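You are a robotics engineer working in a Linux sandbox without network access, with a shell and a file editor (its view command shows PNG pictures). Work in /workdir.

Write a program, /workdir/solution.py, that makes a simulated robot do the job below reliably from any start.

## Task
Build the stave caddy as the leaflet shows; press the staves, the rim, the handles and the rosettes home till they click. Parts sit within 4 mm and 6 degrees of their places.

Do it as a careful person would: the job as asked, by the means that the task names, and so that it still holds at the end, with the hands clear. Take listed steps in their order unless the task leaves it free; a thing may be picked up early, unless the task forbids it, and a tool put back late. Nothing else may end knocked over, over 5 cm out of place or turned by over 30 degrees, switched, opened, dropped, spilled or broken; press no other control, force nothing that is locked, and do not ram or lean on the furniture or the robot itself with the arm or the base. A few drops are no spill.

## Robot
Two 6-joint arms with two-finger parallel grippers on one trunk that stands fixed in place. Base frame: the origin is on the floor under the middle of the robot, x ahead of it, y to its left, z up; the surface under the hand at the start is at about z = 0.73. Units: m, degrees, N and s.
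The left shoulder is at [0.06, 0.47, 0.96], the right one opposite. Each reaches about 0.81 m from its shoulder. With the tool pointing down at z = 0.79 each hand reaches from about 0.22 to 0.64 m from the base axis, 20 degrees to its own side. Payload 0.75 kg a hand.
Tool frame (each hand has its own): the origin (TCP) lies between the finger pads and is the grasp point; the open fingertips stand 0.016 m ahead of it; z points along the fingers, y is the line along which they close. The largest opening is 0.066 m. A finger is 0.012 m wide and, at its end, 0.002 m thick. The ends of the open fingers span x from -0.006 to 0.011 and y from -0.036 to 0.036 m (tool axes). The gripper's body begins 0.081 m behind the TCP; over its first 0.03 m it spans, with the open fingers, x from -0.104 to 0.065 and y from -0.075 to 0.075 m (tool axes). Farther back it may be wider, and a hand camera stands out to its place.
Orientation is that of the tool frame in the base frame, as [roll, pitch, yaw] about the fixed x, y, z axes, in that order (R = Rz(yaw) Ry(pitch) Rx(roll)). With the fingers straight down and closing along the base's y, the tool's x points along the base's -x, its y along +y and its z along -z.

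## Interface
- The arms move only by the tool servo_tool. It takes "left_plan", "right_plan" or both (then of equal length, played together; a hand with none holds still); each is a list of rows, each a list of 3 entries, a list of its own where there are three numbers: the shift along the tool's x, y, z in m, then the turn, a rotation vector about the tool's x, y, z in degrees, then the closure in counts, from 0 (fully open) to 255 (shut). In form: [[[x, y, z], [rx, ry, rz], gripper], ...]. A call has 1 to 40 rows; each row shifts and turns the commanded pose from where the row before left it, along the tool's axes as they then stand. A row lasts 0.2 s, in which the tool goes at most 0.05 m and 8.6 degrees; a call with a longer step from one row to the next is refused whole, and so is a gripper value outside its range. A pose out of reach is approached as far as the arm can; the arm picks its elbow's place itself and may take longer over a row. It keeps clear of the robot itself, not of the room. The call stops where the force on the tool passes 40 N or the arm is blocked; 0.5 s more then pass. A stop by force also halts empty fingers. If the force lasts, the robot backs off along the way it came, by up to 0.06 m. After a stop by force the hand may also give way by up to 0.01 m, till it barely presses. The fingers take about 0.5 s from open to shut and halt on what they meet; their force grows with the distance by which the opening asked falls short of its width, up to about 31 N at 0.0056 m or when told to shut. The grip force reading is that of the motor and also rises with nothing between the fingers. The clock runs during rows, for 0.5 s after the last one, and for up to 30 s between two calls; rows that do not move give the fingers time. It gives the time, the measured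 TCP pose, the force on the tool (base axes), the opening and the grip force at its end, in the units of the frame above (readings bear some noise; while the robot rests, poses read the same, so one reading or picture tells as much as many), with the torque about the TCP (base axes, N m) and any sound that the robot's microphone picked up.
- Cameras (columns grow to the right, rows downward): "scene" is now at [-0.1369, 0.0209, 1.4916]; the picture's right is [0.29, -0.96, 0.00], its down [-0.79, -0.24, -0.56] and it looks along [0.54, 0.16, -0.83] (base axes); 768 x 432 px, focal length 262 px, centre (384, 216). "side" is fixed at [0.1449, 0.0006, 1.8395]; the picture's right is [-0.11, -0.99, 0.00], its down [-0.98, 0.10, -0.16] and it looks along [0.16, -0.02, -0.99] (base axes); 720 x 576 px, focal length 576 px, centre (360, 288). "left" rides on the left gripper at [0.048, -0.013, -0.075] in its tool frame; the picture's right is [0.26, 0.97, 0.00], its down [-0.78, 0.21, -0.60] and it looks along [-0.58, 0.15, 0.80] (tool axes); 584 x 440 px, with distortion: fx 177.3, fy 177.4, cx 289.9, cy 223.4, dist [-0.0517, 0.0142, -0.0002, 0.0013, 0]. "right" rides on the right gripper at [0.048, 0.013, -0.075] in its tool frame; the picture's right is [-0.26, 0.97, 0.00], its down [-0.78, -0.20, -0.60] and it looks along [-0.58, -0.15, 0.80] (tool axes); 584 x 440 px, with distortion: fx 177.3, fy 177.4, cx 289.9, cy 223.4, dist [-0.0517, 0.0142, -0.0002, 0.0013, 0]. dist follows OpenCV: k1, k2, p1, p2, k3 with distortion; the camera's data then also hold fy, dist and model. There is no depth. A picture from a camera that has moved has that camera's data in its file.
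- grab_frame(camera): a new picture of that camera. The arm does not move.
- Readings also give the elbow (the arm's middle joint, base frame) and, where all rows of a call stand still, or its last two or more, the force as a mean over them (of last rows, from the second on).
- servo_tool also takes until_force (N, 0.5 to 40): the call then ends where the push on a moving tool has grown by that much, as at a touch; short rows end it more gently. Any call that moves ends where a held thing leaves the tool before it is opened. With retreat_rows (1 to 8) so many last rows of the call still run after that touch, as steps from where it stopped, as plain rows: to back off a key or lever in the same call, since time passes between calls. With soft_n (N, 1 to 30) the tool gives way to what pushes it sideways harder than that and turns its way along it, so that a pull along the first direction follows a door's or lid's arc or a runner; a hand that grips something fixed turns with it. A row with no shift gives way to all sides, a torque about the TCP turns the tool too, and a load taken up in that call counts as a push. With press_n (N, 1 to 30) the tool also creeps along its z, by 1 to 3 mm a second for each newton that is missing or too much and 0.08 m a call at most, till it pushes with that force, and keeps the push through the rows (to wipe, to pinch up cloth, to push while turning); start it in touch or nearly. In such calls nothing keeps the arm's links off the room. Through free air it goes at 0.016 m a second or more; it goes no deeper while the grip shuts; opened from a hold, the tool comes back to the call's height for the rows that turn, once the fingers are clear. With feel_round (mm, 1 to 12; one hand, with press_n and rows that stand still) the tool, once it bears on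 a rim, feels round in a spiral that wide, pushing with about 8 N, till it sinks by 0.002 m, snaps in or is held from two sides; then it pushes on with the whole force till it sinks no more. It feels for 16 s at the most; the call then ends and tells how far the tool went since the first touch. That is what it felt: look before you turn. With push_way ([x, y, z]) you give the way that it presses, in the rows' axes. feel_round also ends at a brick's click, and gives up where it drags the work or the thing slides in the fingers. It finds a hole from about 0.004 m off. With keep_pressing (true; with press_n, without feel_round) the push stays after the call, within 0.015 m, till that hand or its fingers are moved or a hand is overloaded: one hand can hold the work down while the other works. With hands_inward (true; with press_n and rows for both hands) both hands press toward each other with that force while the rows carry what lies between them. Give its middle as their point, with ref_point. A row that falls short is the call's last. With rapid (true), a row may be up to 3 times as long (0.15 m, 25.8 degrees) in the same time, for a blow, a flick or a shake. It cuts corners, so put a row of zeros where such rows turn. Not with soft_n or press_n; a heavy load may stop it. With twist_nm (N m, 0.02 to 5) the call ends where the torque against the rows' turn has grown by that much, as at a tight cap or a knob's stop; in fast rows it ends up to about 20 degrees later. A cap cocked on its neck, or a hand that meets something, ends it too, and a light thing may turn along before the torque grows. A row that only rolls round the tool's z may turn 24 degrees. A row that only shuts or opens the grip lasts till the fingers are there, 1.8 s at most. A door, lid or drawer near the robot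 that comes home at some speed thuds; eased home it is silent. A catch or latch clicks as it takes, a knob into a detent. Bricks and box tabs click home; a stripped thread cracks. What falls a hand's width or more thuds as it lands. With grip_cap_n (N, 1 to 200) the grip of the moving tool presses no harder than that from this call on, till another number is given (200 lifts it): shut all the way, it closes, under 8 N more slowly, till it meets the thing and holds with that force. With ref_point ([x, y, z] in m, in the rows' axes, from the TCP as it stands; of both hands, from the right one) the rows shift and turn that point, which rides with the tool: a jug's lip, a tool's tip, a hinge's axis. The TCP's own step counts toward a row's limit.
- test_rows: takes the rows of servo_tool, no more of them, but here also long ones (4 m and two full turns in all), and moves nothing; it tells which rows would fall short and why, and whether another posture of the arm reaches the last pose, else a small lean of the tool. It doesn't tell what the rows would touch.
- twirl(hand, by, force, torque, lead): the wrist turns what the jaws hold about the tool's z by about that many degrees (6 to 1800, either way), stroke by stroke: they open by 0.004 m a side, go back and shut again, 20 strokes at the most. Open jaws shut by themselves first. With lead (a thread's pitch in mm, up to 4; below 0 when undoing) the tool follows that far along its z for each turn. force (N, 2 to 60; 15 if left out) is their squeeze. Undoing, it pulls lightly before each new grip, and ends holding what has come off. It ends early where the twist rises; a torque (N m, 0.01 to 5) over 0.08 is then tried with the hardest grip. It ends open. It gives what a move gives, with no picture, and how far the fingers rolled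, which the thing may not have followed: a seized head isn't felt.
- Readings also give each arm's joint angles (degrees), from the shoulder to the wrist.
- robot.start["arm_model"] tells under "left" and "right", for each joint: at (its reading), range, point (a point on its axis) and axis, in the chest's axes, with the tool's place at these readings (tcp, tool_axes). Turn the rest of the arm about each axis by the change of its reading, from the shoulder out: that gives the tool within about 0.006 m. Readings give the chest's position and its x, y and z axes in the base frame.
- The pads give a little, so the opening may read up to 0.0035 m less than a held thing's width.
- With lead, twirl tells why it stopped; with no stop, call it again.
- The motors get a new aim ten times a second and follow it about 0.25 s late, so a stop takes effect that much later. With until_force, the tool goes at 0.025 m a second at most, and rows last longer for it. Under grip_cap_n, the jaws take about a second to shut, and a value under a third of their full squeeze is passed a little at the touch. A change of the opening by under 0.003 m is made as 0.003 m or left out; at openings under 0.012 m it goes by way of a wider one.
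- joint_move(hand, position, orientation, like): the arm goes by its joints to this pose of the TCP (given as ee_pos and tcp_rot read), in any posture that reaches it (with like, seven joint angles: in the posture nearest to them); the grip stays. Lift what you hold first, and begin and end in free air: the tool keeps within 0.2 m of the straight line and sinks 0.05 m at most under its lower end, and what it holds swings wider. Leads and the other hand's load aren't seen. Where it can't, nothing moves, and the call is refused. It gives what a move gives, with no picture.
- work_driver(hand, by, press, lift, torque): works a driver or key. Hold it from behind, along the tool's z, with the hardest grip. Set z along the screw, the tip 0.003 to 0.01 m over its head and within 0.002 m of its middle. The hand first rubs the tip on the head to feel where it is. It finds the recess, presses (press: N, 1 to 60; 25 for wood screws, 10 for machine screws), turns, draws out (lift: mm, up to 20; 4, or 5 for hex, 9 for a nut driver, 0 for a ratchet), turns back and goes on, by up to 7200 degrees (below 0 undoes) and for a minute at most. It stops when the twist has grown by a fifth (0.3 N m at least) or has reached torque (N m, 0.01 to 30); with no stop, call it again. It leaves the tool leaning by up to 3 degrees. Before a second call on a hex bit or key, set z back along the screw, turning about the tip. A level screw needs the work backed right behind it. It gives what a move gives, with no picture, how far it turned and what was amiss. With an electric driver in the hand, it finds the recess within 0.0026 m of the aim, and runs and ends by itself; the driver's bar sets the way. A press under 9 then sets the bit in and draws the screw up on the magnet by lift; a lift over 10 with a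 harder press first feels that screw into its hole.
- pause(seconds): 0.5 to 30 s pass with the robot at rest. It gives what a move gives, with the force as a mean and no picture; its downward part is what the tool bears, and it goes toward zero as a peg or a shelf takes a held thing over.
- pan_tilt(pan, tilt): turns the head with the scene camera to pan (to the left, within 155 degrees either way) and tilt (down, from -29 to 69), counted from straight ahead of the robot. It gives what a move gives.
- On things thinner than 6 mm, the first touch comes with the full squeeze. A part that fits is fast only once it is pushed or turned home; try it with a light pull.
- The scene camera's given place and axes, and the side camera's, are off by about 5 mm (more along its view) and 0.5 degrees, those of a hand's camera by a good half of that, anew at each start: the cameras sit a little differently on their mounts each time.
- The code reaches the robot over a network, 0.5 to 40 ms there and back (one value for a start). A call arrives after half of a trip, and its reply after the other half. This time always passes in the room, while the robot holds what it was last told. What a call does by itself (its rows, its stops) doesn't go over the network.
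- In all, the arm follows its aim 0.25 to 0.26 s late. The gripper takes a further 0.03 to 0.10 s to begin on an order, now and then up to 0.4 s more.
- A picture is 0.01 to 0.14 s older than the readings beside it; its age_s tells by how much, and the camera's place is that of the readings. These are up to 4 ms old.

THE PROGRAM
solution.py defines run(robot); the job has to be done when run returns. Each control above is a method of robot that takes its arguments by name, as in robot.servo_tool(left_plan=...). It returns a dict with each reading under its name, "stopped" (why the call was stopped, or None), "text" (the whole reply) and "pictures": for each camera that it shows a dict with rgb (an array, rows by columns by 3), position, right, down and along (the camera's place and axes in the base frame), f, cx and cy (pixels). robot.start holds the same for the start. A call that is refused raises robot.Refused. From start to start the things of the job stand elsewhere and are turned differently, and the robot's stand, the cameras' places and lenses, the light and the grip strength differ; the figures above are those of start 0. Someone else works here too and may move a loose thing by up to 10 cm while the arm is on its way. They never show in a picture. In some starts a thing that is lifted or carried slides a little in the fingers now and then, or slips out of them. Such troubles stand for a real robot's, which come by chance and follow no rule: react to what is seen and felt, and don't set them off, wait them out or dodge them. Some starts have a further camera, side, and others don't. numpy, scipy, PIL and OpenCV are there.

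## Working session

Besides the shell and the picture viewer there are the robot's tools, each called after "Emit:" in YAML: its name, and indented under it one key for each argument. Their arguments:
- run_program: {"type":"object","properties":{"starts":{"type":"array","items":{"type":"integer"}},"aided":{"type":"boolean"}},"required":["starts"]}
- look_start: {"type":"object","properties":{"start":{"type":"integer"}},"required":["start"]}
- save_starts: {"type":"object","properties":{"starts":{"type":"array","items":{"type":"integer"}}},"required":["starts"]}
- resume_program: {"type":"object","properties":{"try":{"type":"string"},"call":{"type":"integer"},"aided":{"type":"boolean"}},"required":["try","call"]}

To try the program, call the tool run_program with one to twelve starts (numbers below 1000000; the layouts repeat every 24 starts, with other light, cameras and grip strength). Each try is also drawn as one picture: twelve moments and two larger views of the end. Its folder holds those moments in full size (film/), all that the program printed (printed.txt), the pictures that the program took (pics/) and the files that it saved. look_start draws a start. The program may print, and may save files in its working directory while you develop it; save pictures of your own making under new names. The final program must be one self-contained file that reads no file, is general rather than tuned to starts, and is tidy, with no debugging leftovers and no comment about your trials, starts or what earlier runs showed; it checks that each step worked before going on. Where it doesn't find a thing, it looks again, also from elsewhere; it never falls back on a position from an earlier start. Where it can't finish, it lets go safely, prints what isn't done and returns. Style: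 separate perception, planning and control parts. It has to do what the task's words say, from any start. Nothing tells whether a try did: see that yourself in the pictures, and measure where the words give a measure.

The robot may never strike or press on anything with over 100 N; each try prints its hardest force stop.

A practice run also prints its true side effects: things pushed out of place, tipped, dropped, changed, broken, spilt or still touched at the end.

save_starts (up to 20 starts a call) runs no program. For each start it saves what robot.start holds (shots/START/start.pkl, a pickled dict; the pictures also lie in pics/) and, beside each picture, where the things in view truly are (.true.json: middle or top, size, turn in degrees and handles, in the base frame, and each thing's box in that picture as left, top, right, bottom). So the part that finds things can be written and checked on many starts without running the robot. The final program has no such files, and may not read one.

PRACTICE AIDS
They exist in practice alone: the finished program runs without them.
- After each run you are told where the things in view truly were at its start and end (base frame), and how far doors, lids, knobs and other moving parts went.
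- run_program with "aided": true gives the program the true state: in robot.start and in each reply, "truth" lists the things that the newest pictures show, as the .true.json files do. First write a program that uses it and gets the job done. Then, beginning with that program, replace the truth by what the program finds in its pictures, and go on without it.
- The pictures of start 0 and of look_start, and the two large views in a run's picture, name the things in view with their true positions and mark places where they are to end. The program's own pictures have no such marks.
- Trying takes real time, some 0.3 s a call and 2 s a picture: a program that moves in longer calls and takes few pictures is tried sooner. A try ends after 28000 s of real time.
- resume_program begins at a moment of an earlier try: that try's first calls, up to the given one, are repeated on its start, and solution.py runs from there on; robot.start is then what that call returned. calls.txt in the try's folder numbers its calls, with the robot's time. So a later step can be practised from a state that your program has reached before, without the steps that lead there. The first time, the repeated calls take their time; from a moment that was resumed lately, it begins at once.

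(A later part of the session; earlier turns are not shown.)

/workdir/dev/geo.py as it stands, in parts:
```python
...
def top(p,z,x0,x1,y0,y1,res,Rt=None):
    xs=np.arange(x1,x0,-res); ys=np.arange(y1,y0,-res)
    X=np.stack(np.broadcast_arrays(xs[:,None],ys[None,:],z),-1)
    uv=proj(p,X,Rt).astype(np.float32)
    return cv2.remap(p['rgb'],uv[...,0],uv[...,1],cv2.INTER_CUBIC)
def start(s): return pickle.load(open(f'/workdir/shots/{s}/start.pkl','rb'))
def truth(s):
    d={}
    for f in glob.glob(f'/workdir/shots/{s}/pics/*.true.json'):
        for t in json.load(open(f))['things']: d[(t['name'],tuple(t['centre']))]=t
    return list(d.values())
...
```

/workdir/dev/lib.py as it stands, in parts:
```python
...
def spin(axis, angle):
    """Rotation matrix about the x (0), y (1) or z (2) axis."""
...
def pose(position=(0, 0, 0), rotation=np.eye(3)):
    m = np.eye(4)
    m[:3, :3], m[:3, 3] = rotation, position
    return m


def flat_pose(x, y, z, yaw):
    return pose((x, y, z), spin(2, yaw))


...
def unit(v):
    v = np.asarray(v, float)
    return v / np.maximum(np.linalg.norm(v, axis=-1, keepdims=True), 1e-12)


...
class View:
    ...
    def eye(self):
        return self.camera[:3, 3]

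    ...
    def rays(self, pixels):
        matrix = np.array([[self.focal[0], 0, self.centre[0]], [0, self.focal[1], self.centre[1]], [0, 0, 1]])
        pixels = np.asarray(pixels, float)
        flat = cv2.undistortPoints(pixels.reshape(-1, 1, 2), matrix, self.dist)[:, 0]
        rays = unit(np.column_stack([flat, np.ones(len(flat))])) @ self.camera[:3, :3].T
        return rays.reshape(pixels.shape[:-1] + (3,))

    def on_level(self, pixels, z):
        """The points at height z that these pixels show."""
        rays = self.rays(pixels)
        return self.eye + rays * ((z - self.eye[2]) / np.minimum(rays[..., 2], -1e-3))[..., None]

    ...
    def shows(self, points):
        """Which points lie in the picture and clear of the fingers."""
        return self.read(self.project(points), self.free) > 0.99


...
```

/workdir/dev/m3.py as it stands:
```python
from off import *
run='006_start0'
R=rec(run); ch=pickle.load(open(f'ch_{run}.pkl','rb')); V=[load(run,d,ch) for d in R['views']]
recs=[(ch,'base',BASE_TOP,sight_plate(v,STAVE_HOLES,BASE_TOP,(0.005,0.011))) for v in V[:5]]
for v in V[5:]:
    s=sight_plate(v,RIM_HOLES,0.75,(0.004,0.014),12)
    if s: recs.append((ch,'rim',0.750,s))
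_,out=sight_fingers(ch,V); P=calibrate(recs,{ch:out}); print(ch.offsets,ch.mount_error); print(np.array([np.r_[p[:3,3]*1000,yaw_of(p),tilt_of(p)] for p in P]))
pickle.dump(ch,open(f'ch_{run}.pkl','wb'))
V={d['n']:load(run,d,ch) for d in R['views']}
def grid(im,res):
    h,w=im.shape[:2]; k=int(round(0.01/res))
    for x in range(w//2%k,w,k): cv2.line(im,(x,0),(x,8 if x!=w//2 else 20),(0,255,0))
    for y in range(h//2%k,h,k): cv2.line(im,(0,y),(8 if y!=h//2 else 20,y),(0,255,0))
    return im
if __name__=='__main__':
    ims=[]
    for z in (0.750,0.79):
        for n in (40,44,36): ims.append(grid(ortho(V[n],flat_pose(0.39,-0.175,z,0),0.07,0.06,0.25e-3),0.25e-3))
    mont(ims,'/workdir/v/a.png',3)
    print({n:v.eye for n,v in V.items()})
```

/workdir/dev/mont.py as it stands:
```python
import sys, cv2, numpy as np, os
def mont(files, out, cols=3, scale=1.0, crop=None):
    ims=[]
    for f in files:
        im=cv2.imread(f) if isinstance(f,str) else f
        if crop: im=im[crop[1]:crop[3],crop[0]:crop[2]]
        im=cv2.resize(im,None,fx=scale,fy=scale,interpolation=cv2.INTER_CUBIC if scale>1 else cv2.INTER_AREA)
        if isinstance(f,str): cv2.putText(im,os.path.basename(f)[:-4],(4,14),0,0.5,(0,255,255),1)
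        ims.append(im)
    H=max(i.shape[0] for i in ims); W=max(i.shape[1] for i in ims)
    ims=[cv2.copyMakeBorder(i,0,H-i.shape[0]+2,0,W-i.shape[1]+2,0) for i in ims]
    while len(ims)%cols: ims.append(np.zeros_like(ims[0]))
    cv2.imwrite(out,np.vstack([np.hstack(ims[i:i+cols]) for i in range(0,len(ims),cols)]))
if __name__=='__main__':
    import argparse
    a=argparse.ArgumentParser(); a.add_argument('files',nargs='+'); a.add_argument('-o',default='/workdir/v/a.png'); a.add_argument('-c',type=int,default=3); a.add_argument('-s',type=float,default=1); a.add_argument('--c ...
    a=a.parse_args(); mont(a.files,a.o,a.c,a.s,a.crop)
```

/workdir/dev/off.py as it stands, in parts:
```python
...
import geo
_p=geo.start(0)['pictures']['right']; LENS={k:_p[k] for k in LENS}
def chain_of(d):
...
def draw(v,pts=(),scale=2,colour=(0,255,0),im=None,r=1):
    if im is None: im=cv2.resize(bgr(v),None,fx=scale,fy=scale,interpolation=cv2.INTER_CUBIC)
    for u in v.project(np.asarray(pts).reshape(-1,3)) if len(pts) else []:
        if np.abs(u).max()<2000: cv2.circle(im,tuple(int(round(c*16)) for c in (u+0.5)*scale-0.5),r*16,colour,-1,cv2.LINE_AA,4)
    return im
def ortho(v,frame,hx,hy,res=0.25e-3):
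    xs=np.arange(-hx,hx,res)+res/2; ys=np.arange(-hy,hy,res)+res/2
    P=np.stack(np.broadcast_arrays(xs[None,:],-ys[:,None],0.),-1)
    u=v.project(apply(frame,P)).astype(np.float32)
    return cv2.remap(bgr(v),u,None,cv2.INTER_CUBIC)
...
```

View /workdir/v/a.png

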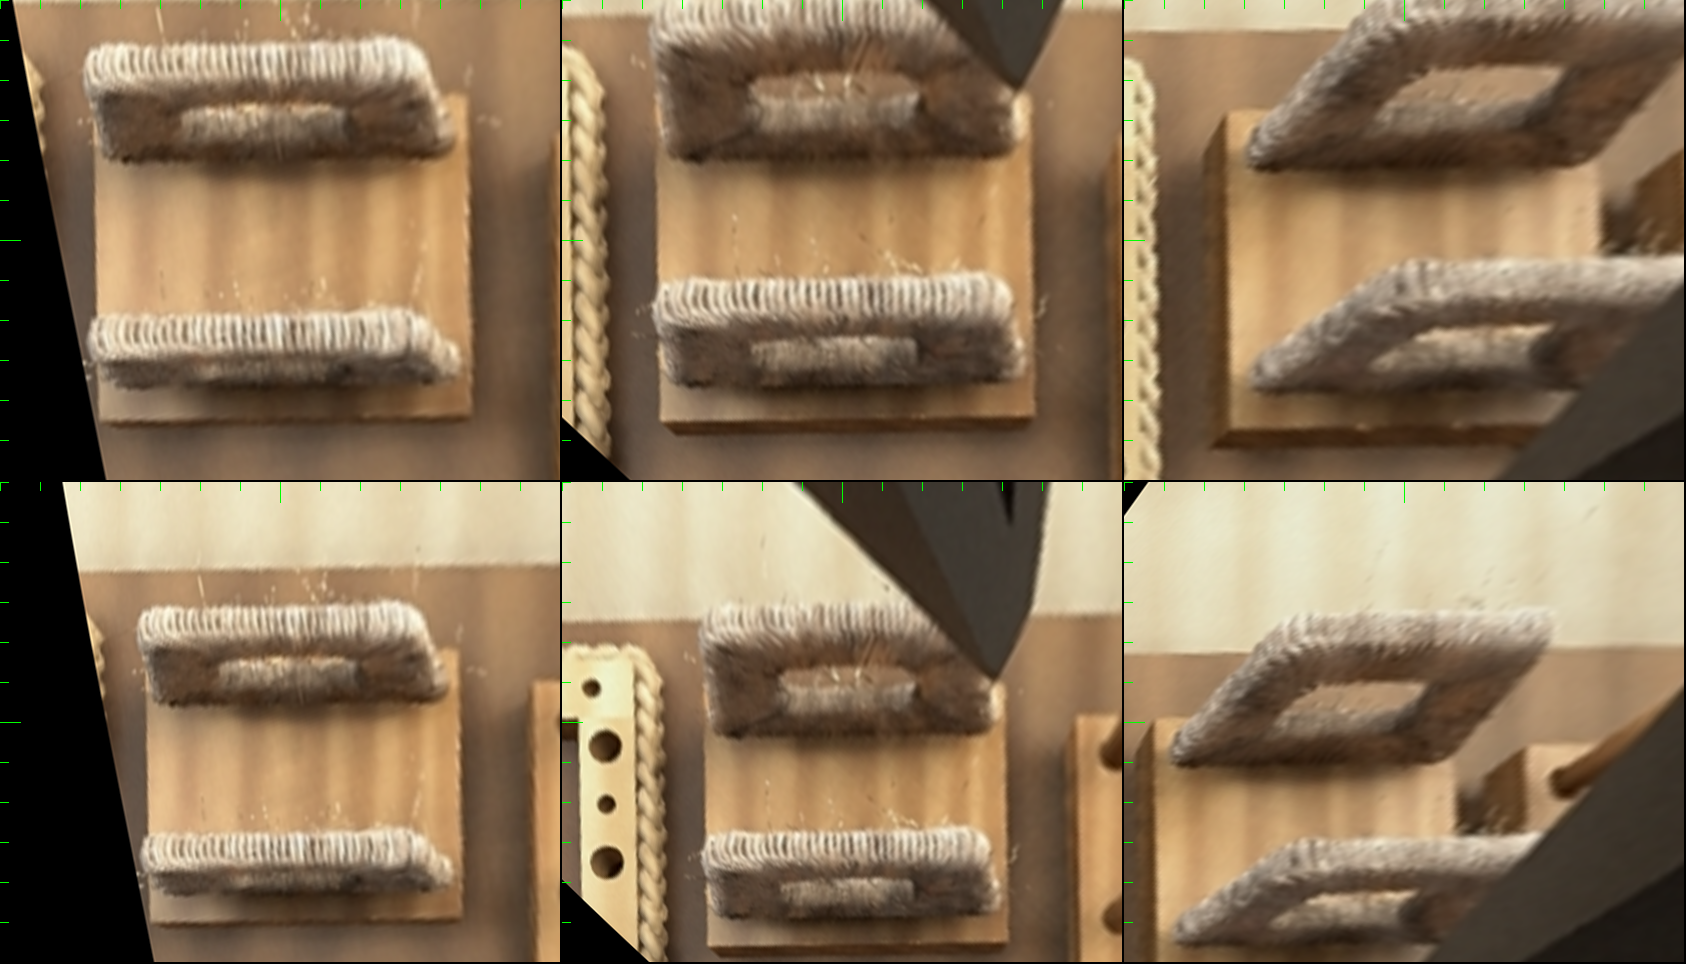

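```bash
cd /workdir/dev; cat > m4.py <<'E'
from m3 import *
ims=[]
for n,y in ((44,-0.1495),(36,-0.1495),(50,-0.2055)):
    ims.append(grid(ortho(V[n],pose((0.39,y,0.77),spin(0,90)),0.07,0.05,0.25e-3),0.25e-3))
for z in (0.746,0.756):
    for n in (42,48,50): ims.append(grid(ortho(V[n],flat_pose(0.40,-0.34,z,0),0.105,0.075,0.375e-3),0.375e-3))
mont(ims,'/workdir/v/a.png',3)
E
python3 m4.py >/dev/null
```

```text
(no output)
```

View /workdir/v/a.png

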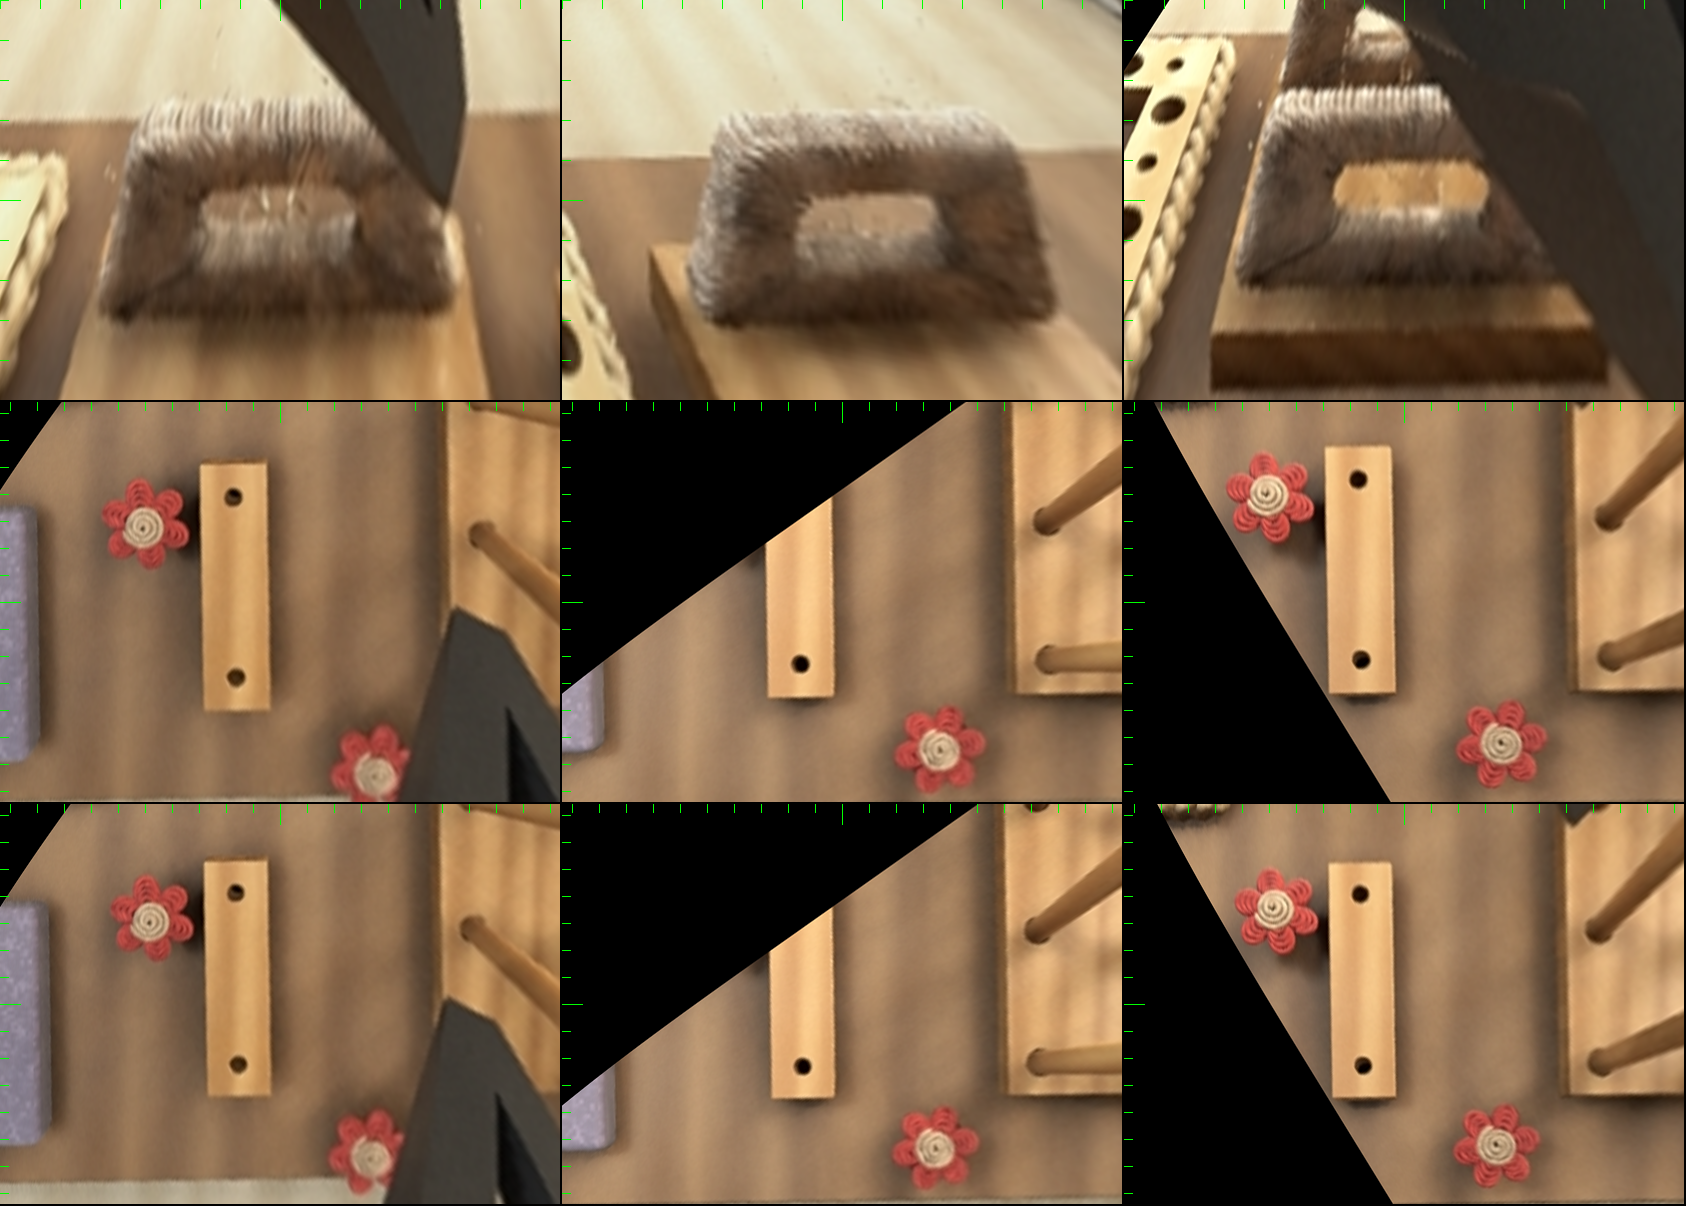

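```bash
cd /workdir/dev; cat > m5.py <<'E'
from off import *
ims=[]
for s in range(24):
    d=geo.start(s); im=np.ascontiguousarray(geo.top(d['pictures']['side'],0.74,0.05,0.8,-0.6,0.62,0.0028)[...,::-1]); cv2.putText(im,str(s),(4,16),0,.6,(0,255,255),2)
    for x in (0.2,0.3,0.4,0.5,0.6): cv2.line(im,(int(0.62/0.0028)-3,int((0.8-x)/0.0028)),(int(0.62/0.0028)+3,int((0.8-x)/0.0028)),(0,0,255))
    ims.append(im)
mont(ims,'/workdir/v/a.png',4)
E
python3 m5.py
```

```text
(no output)
```

View /workdir/v/a.png

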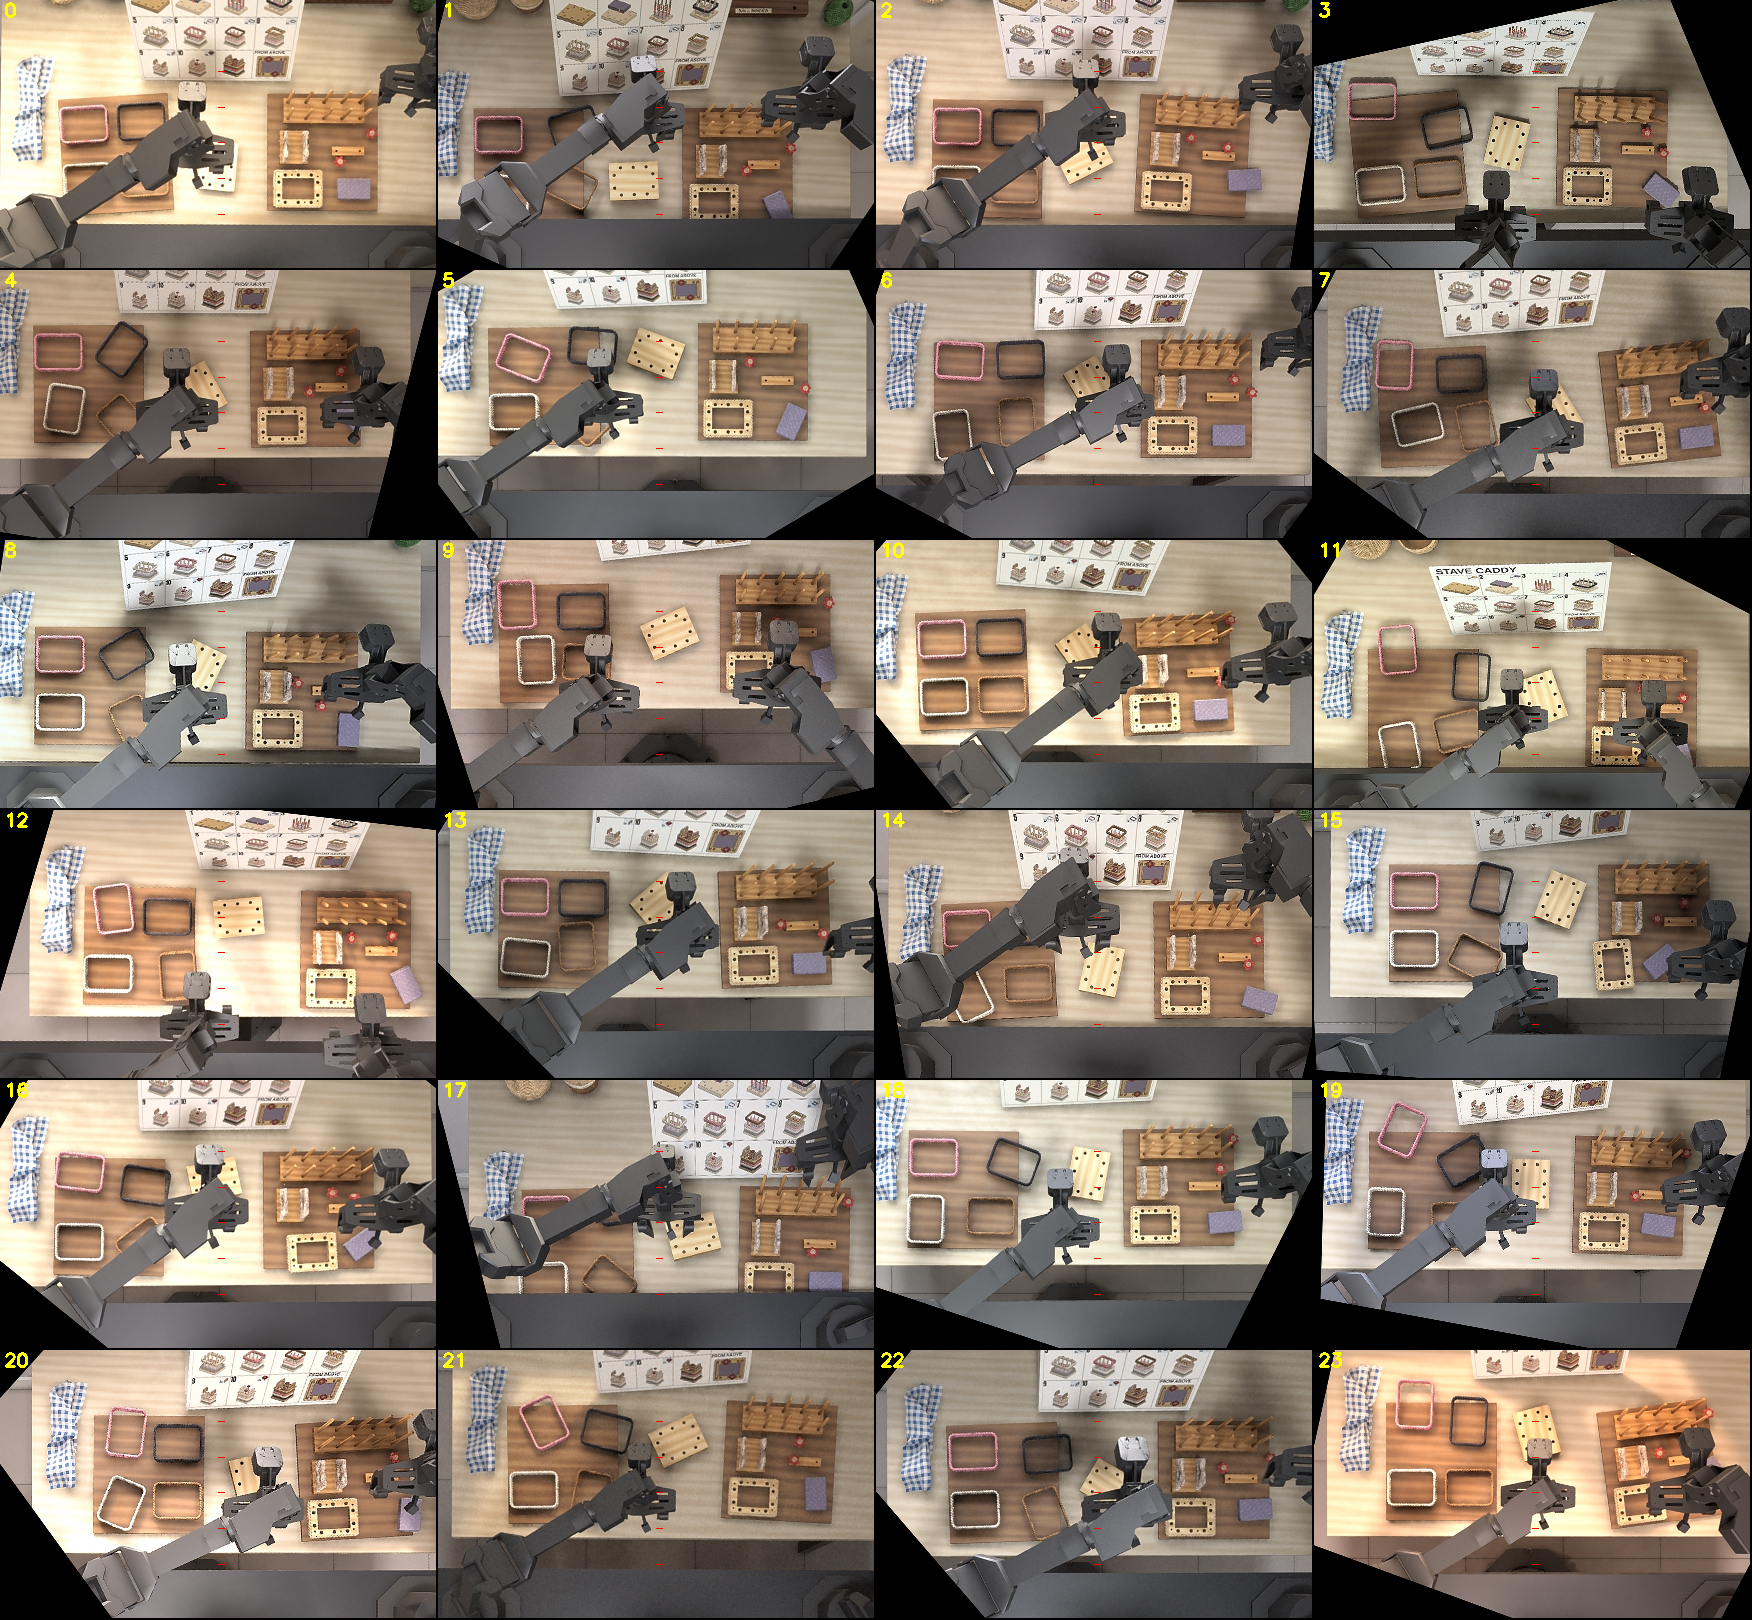

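```bash
cd /workdir/dev; cat > m6.py <<'E'
from m3 import *
ims=[]
for n in (8,36,54,56,20,38):
    v=V[n]; im=None
    for x,z,c in ((0.16,0.83,(0,255,0)),(0.16,0.80,(0,0,255)),(0.20,0.73,(255,0,0))):
        im=draw(v,[(x,y,z) for y in np.arange(-0.8,0.8,0.02)],1,c,im)
    ims.append(im)
mont(ims,'/workdir/v/a.png',3)
# rosette height
def red(v):
    r,g,b=v.rgb.transpose(2,0,1); m=((r>1.8*g)&(r>1.8*b)&(r>90)&(b>0.7*g)).astype(np.uint8); m=cv2.morphologyEx(m,cv2.MORPH_CLOSE,np.ones((3,3))); return ndimage.binary_fill_holes(m)
for P in ((0.352,-0.31,0.76),(0.435,-0.393,0.76)):
    A=[];b=[]
    for n,v in V.items():
        if n<30 or not v.shows(np.array(P)+np.array([[0.02,0,0],[-0.02,0,0],[0,0.02,0],[0,-0.02,0]])).all(): continue
        ys,xs=np.nonzero(red(v)); p=v.on_level(np.c_[xs,ys],0.76); k=np.linalg.norm(p-P,axis=1)<0.03
        if k.sum()<20: continue
        w=np.linalg.norm(p[k]-v.eye,axis=1)**3*(v.rays(np.c_[xs,ys][k])@v.camera[:3,2])**3
        c=np.average(p[k],0,w); d=unit(c-v.eye); M=np.eye(3)-np.outer(d,d); A.append(M); b.append(M@v.eye)
    print(len(A),np.linalg.lstsq(np.vstack(A),np.concatenate(b),rcond=None)[0]*1000)
E
python3 m6.py | tail -2
```

```text
5 [ 352.45 -308.91  755.92]
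8 [ 434.18 -394.59  754.5 ]
```

View /workdir/v/a.png

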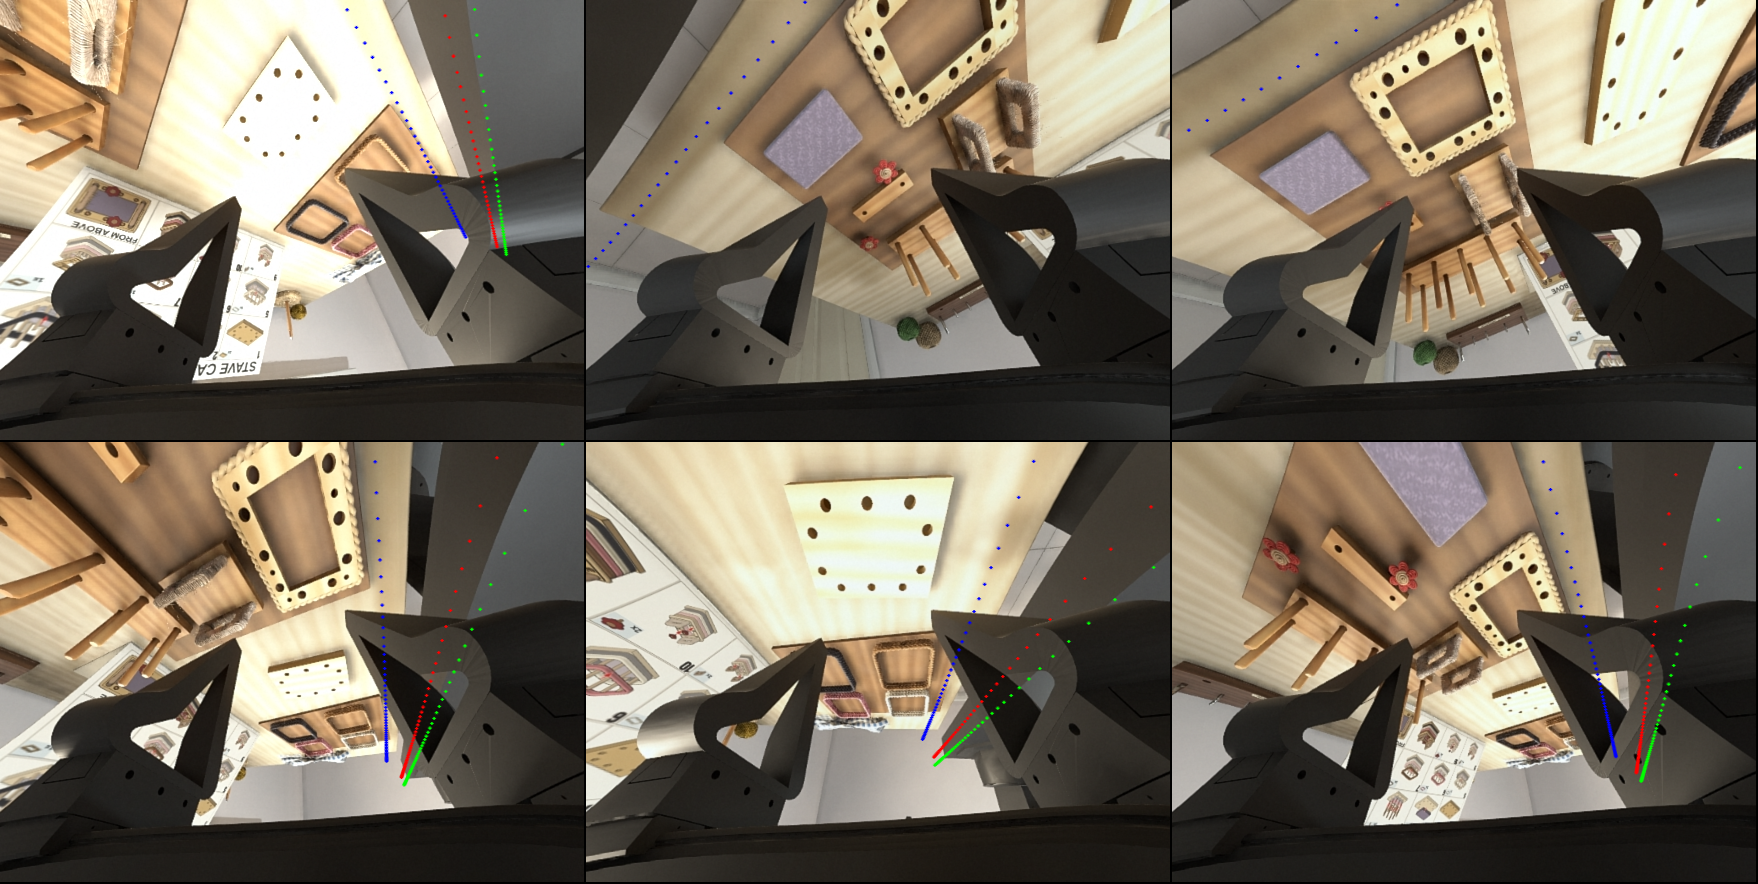

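```bash
cd /workdir/dev; cat > m7.py <<'E'
from m3 import *
for name,picks in (('top',{8:(468,12),56:(512,22),20:(570,122),38:(519,60)}),('low',{8:(418,12),56:(437,60),20:(528,42),38:(440,80)})):
    A=[];b=[]
    for n,u in picks.items():
        d=V[n].rays(np.array([u],float))[0]; nrm=unit([d[2],-d[0]]); A.append(nrm); b.append(nrm@V[n].eye[[0,2]])
    x=np.linalg.lstsq(np.array(A),np.array(b),rcond=None)[0]; print(name,x*1000,(np.array(A)@x-b)*1000)
E
python3 m7.py | tail -2; python3 - <<'E'
import sys; sys.path.insert(0,'/workdir/dev')
import geo
for s in range(24):
    T=geo.truth(s); f=lambda n:[t for t in T if n in t['name']]
    st=f('stave')
    print(s,'base',f('base')[0]['centre'][:2] if f('base') else None,'pad',f('pad')[0]['centre'][:2] if f('pad') else None,'bands x',min(t['centre'][0] for t in f('band')),'stave',max(t['centre'][0] for t in st),max(t['centre'][1] for t in st))
E
```

```text
top [177.63 841.55] [-5.36  4.33 -1.32  2.29]
low [179.87 791.16] [-6.39  0.69  0.76  4.97]
0 base [0.343, 0.019] pad [0.28, -0.36] bands x 0.296 stave 0.52 -0.175
1 base [0.292, 0.07] pad [0.211, -0.334] bands x 0.24 stave 0.47 -0.125
2 base [0.368, 0.042] pad [0.304, -0.406] bands x 0.289 stave 0.514 -0.171
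3 base [0.406, 0.079] pad [0.273, -0.351] bands x 0.291 stave 0.527 -0.12
4 base [0.461, 0.054] pad [0.393, -0.372] bands x 0.376 stave 0.604 -0.145
5 base [0.561, -0.003] pad [0.371, -0.382] bands x 0.376 stave 0.62 -0.175
6 base [0.468, 0.02] pad [0.33, -0.36] bands x 0.33 stave 0.57 -0.175
7 base [0.408, -0.051] pad [0.335, -0.446] bands x 0.364 stave 0.575 -0.234
8 base [0.434, 0.072] pad [0.269, -0.34] bands x 0.288 stave 0.512 -0.115
9 base [0.533, -0.029] pad [0.444, -0.457] bands x 0.451 stave 0.67 -0.225
10 base [0.48, 0.039] pad [0.324, -0.313] bands x 0.358 stave 0.564 -0.115
11 base [0.36, -0.018] pad [0.211, -0.399] bands x 0.227 stave 0.47 -0.196
12 base [0.509, -0.051] pad [0.321, -0.518] bands x 0.347 stave 0.552 -0.28
13 base [0.539, -0.002] pad [0.366, -0.417] bands x 0.384 stave 0.606 -0.224
14 base [0.355, -0.015] pad [0.27, -0.456] bands x 0.28 stave 0.525 -0.217
15 base [0.549, -0.061] pad [0.377, -0.342] bands x 0.384 stave 0.622 -0.224
16 base [0.518, 0.02] pad [0.337, -0.392] bands x 0.342 stave 0.57 -0.175
17 base [0.363, -0.095] pad [0.232, -0.461] bands x 0.234 stave 0.476 -0.281
18 base [0.528, 0.03] pad [0.392, -0.351] bands x 0.403 stave 0.627 -0.126
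19 base [0.51, 0.013] pad [0.395, -0.343] bands x 0.391 stave 0.618 -0.167
20 base [0.425, -0.079] pad [0.33, -0.513] bands x 0.362 stave 0.57 -0.258
21 base [0.544, -0.046] pad [0.399, -0.43] bands x 0.389 stave 0.63 -0.236
22 base [0.416, -0.033] pad [0.351, -0.434] bands x 0.342 stave 0.57 -0.225
23 base [0.563, -0.001] pad [0.449, -0.475] bands x 0.41 stave 0.626 -0.228
```

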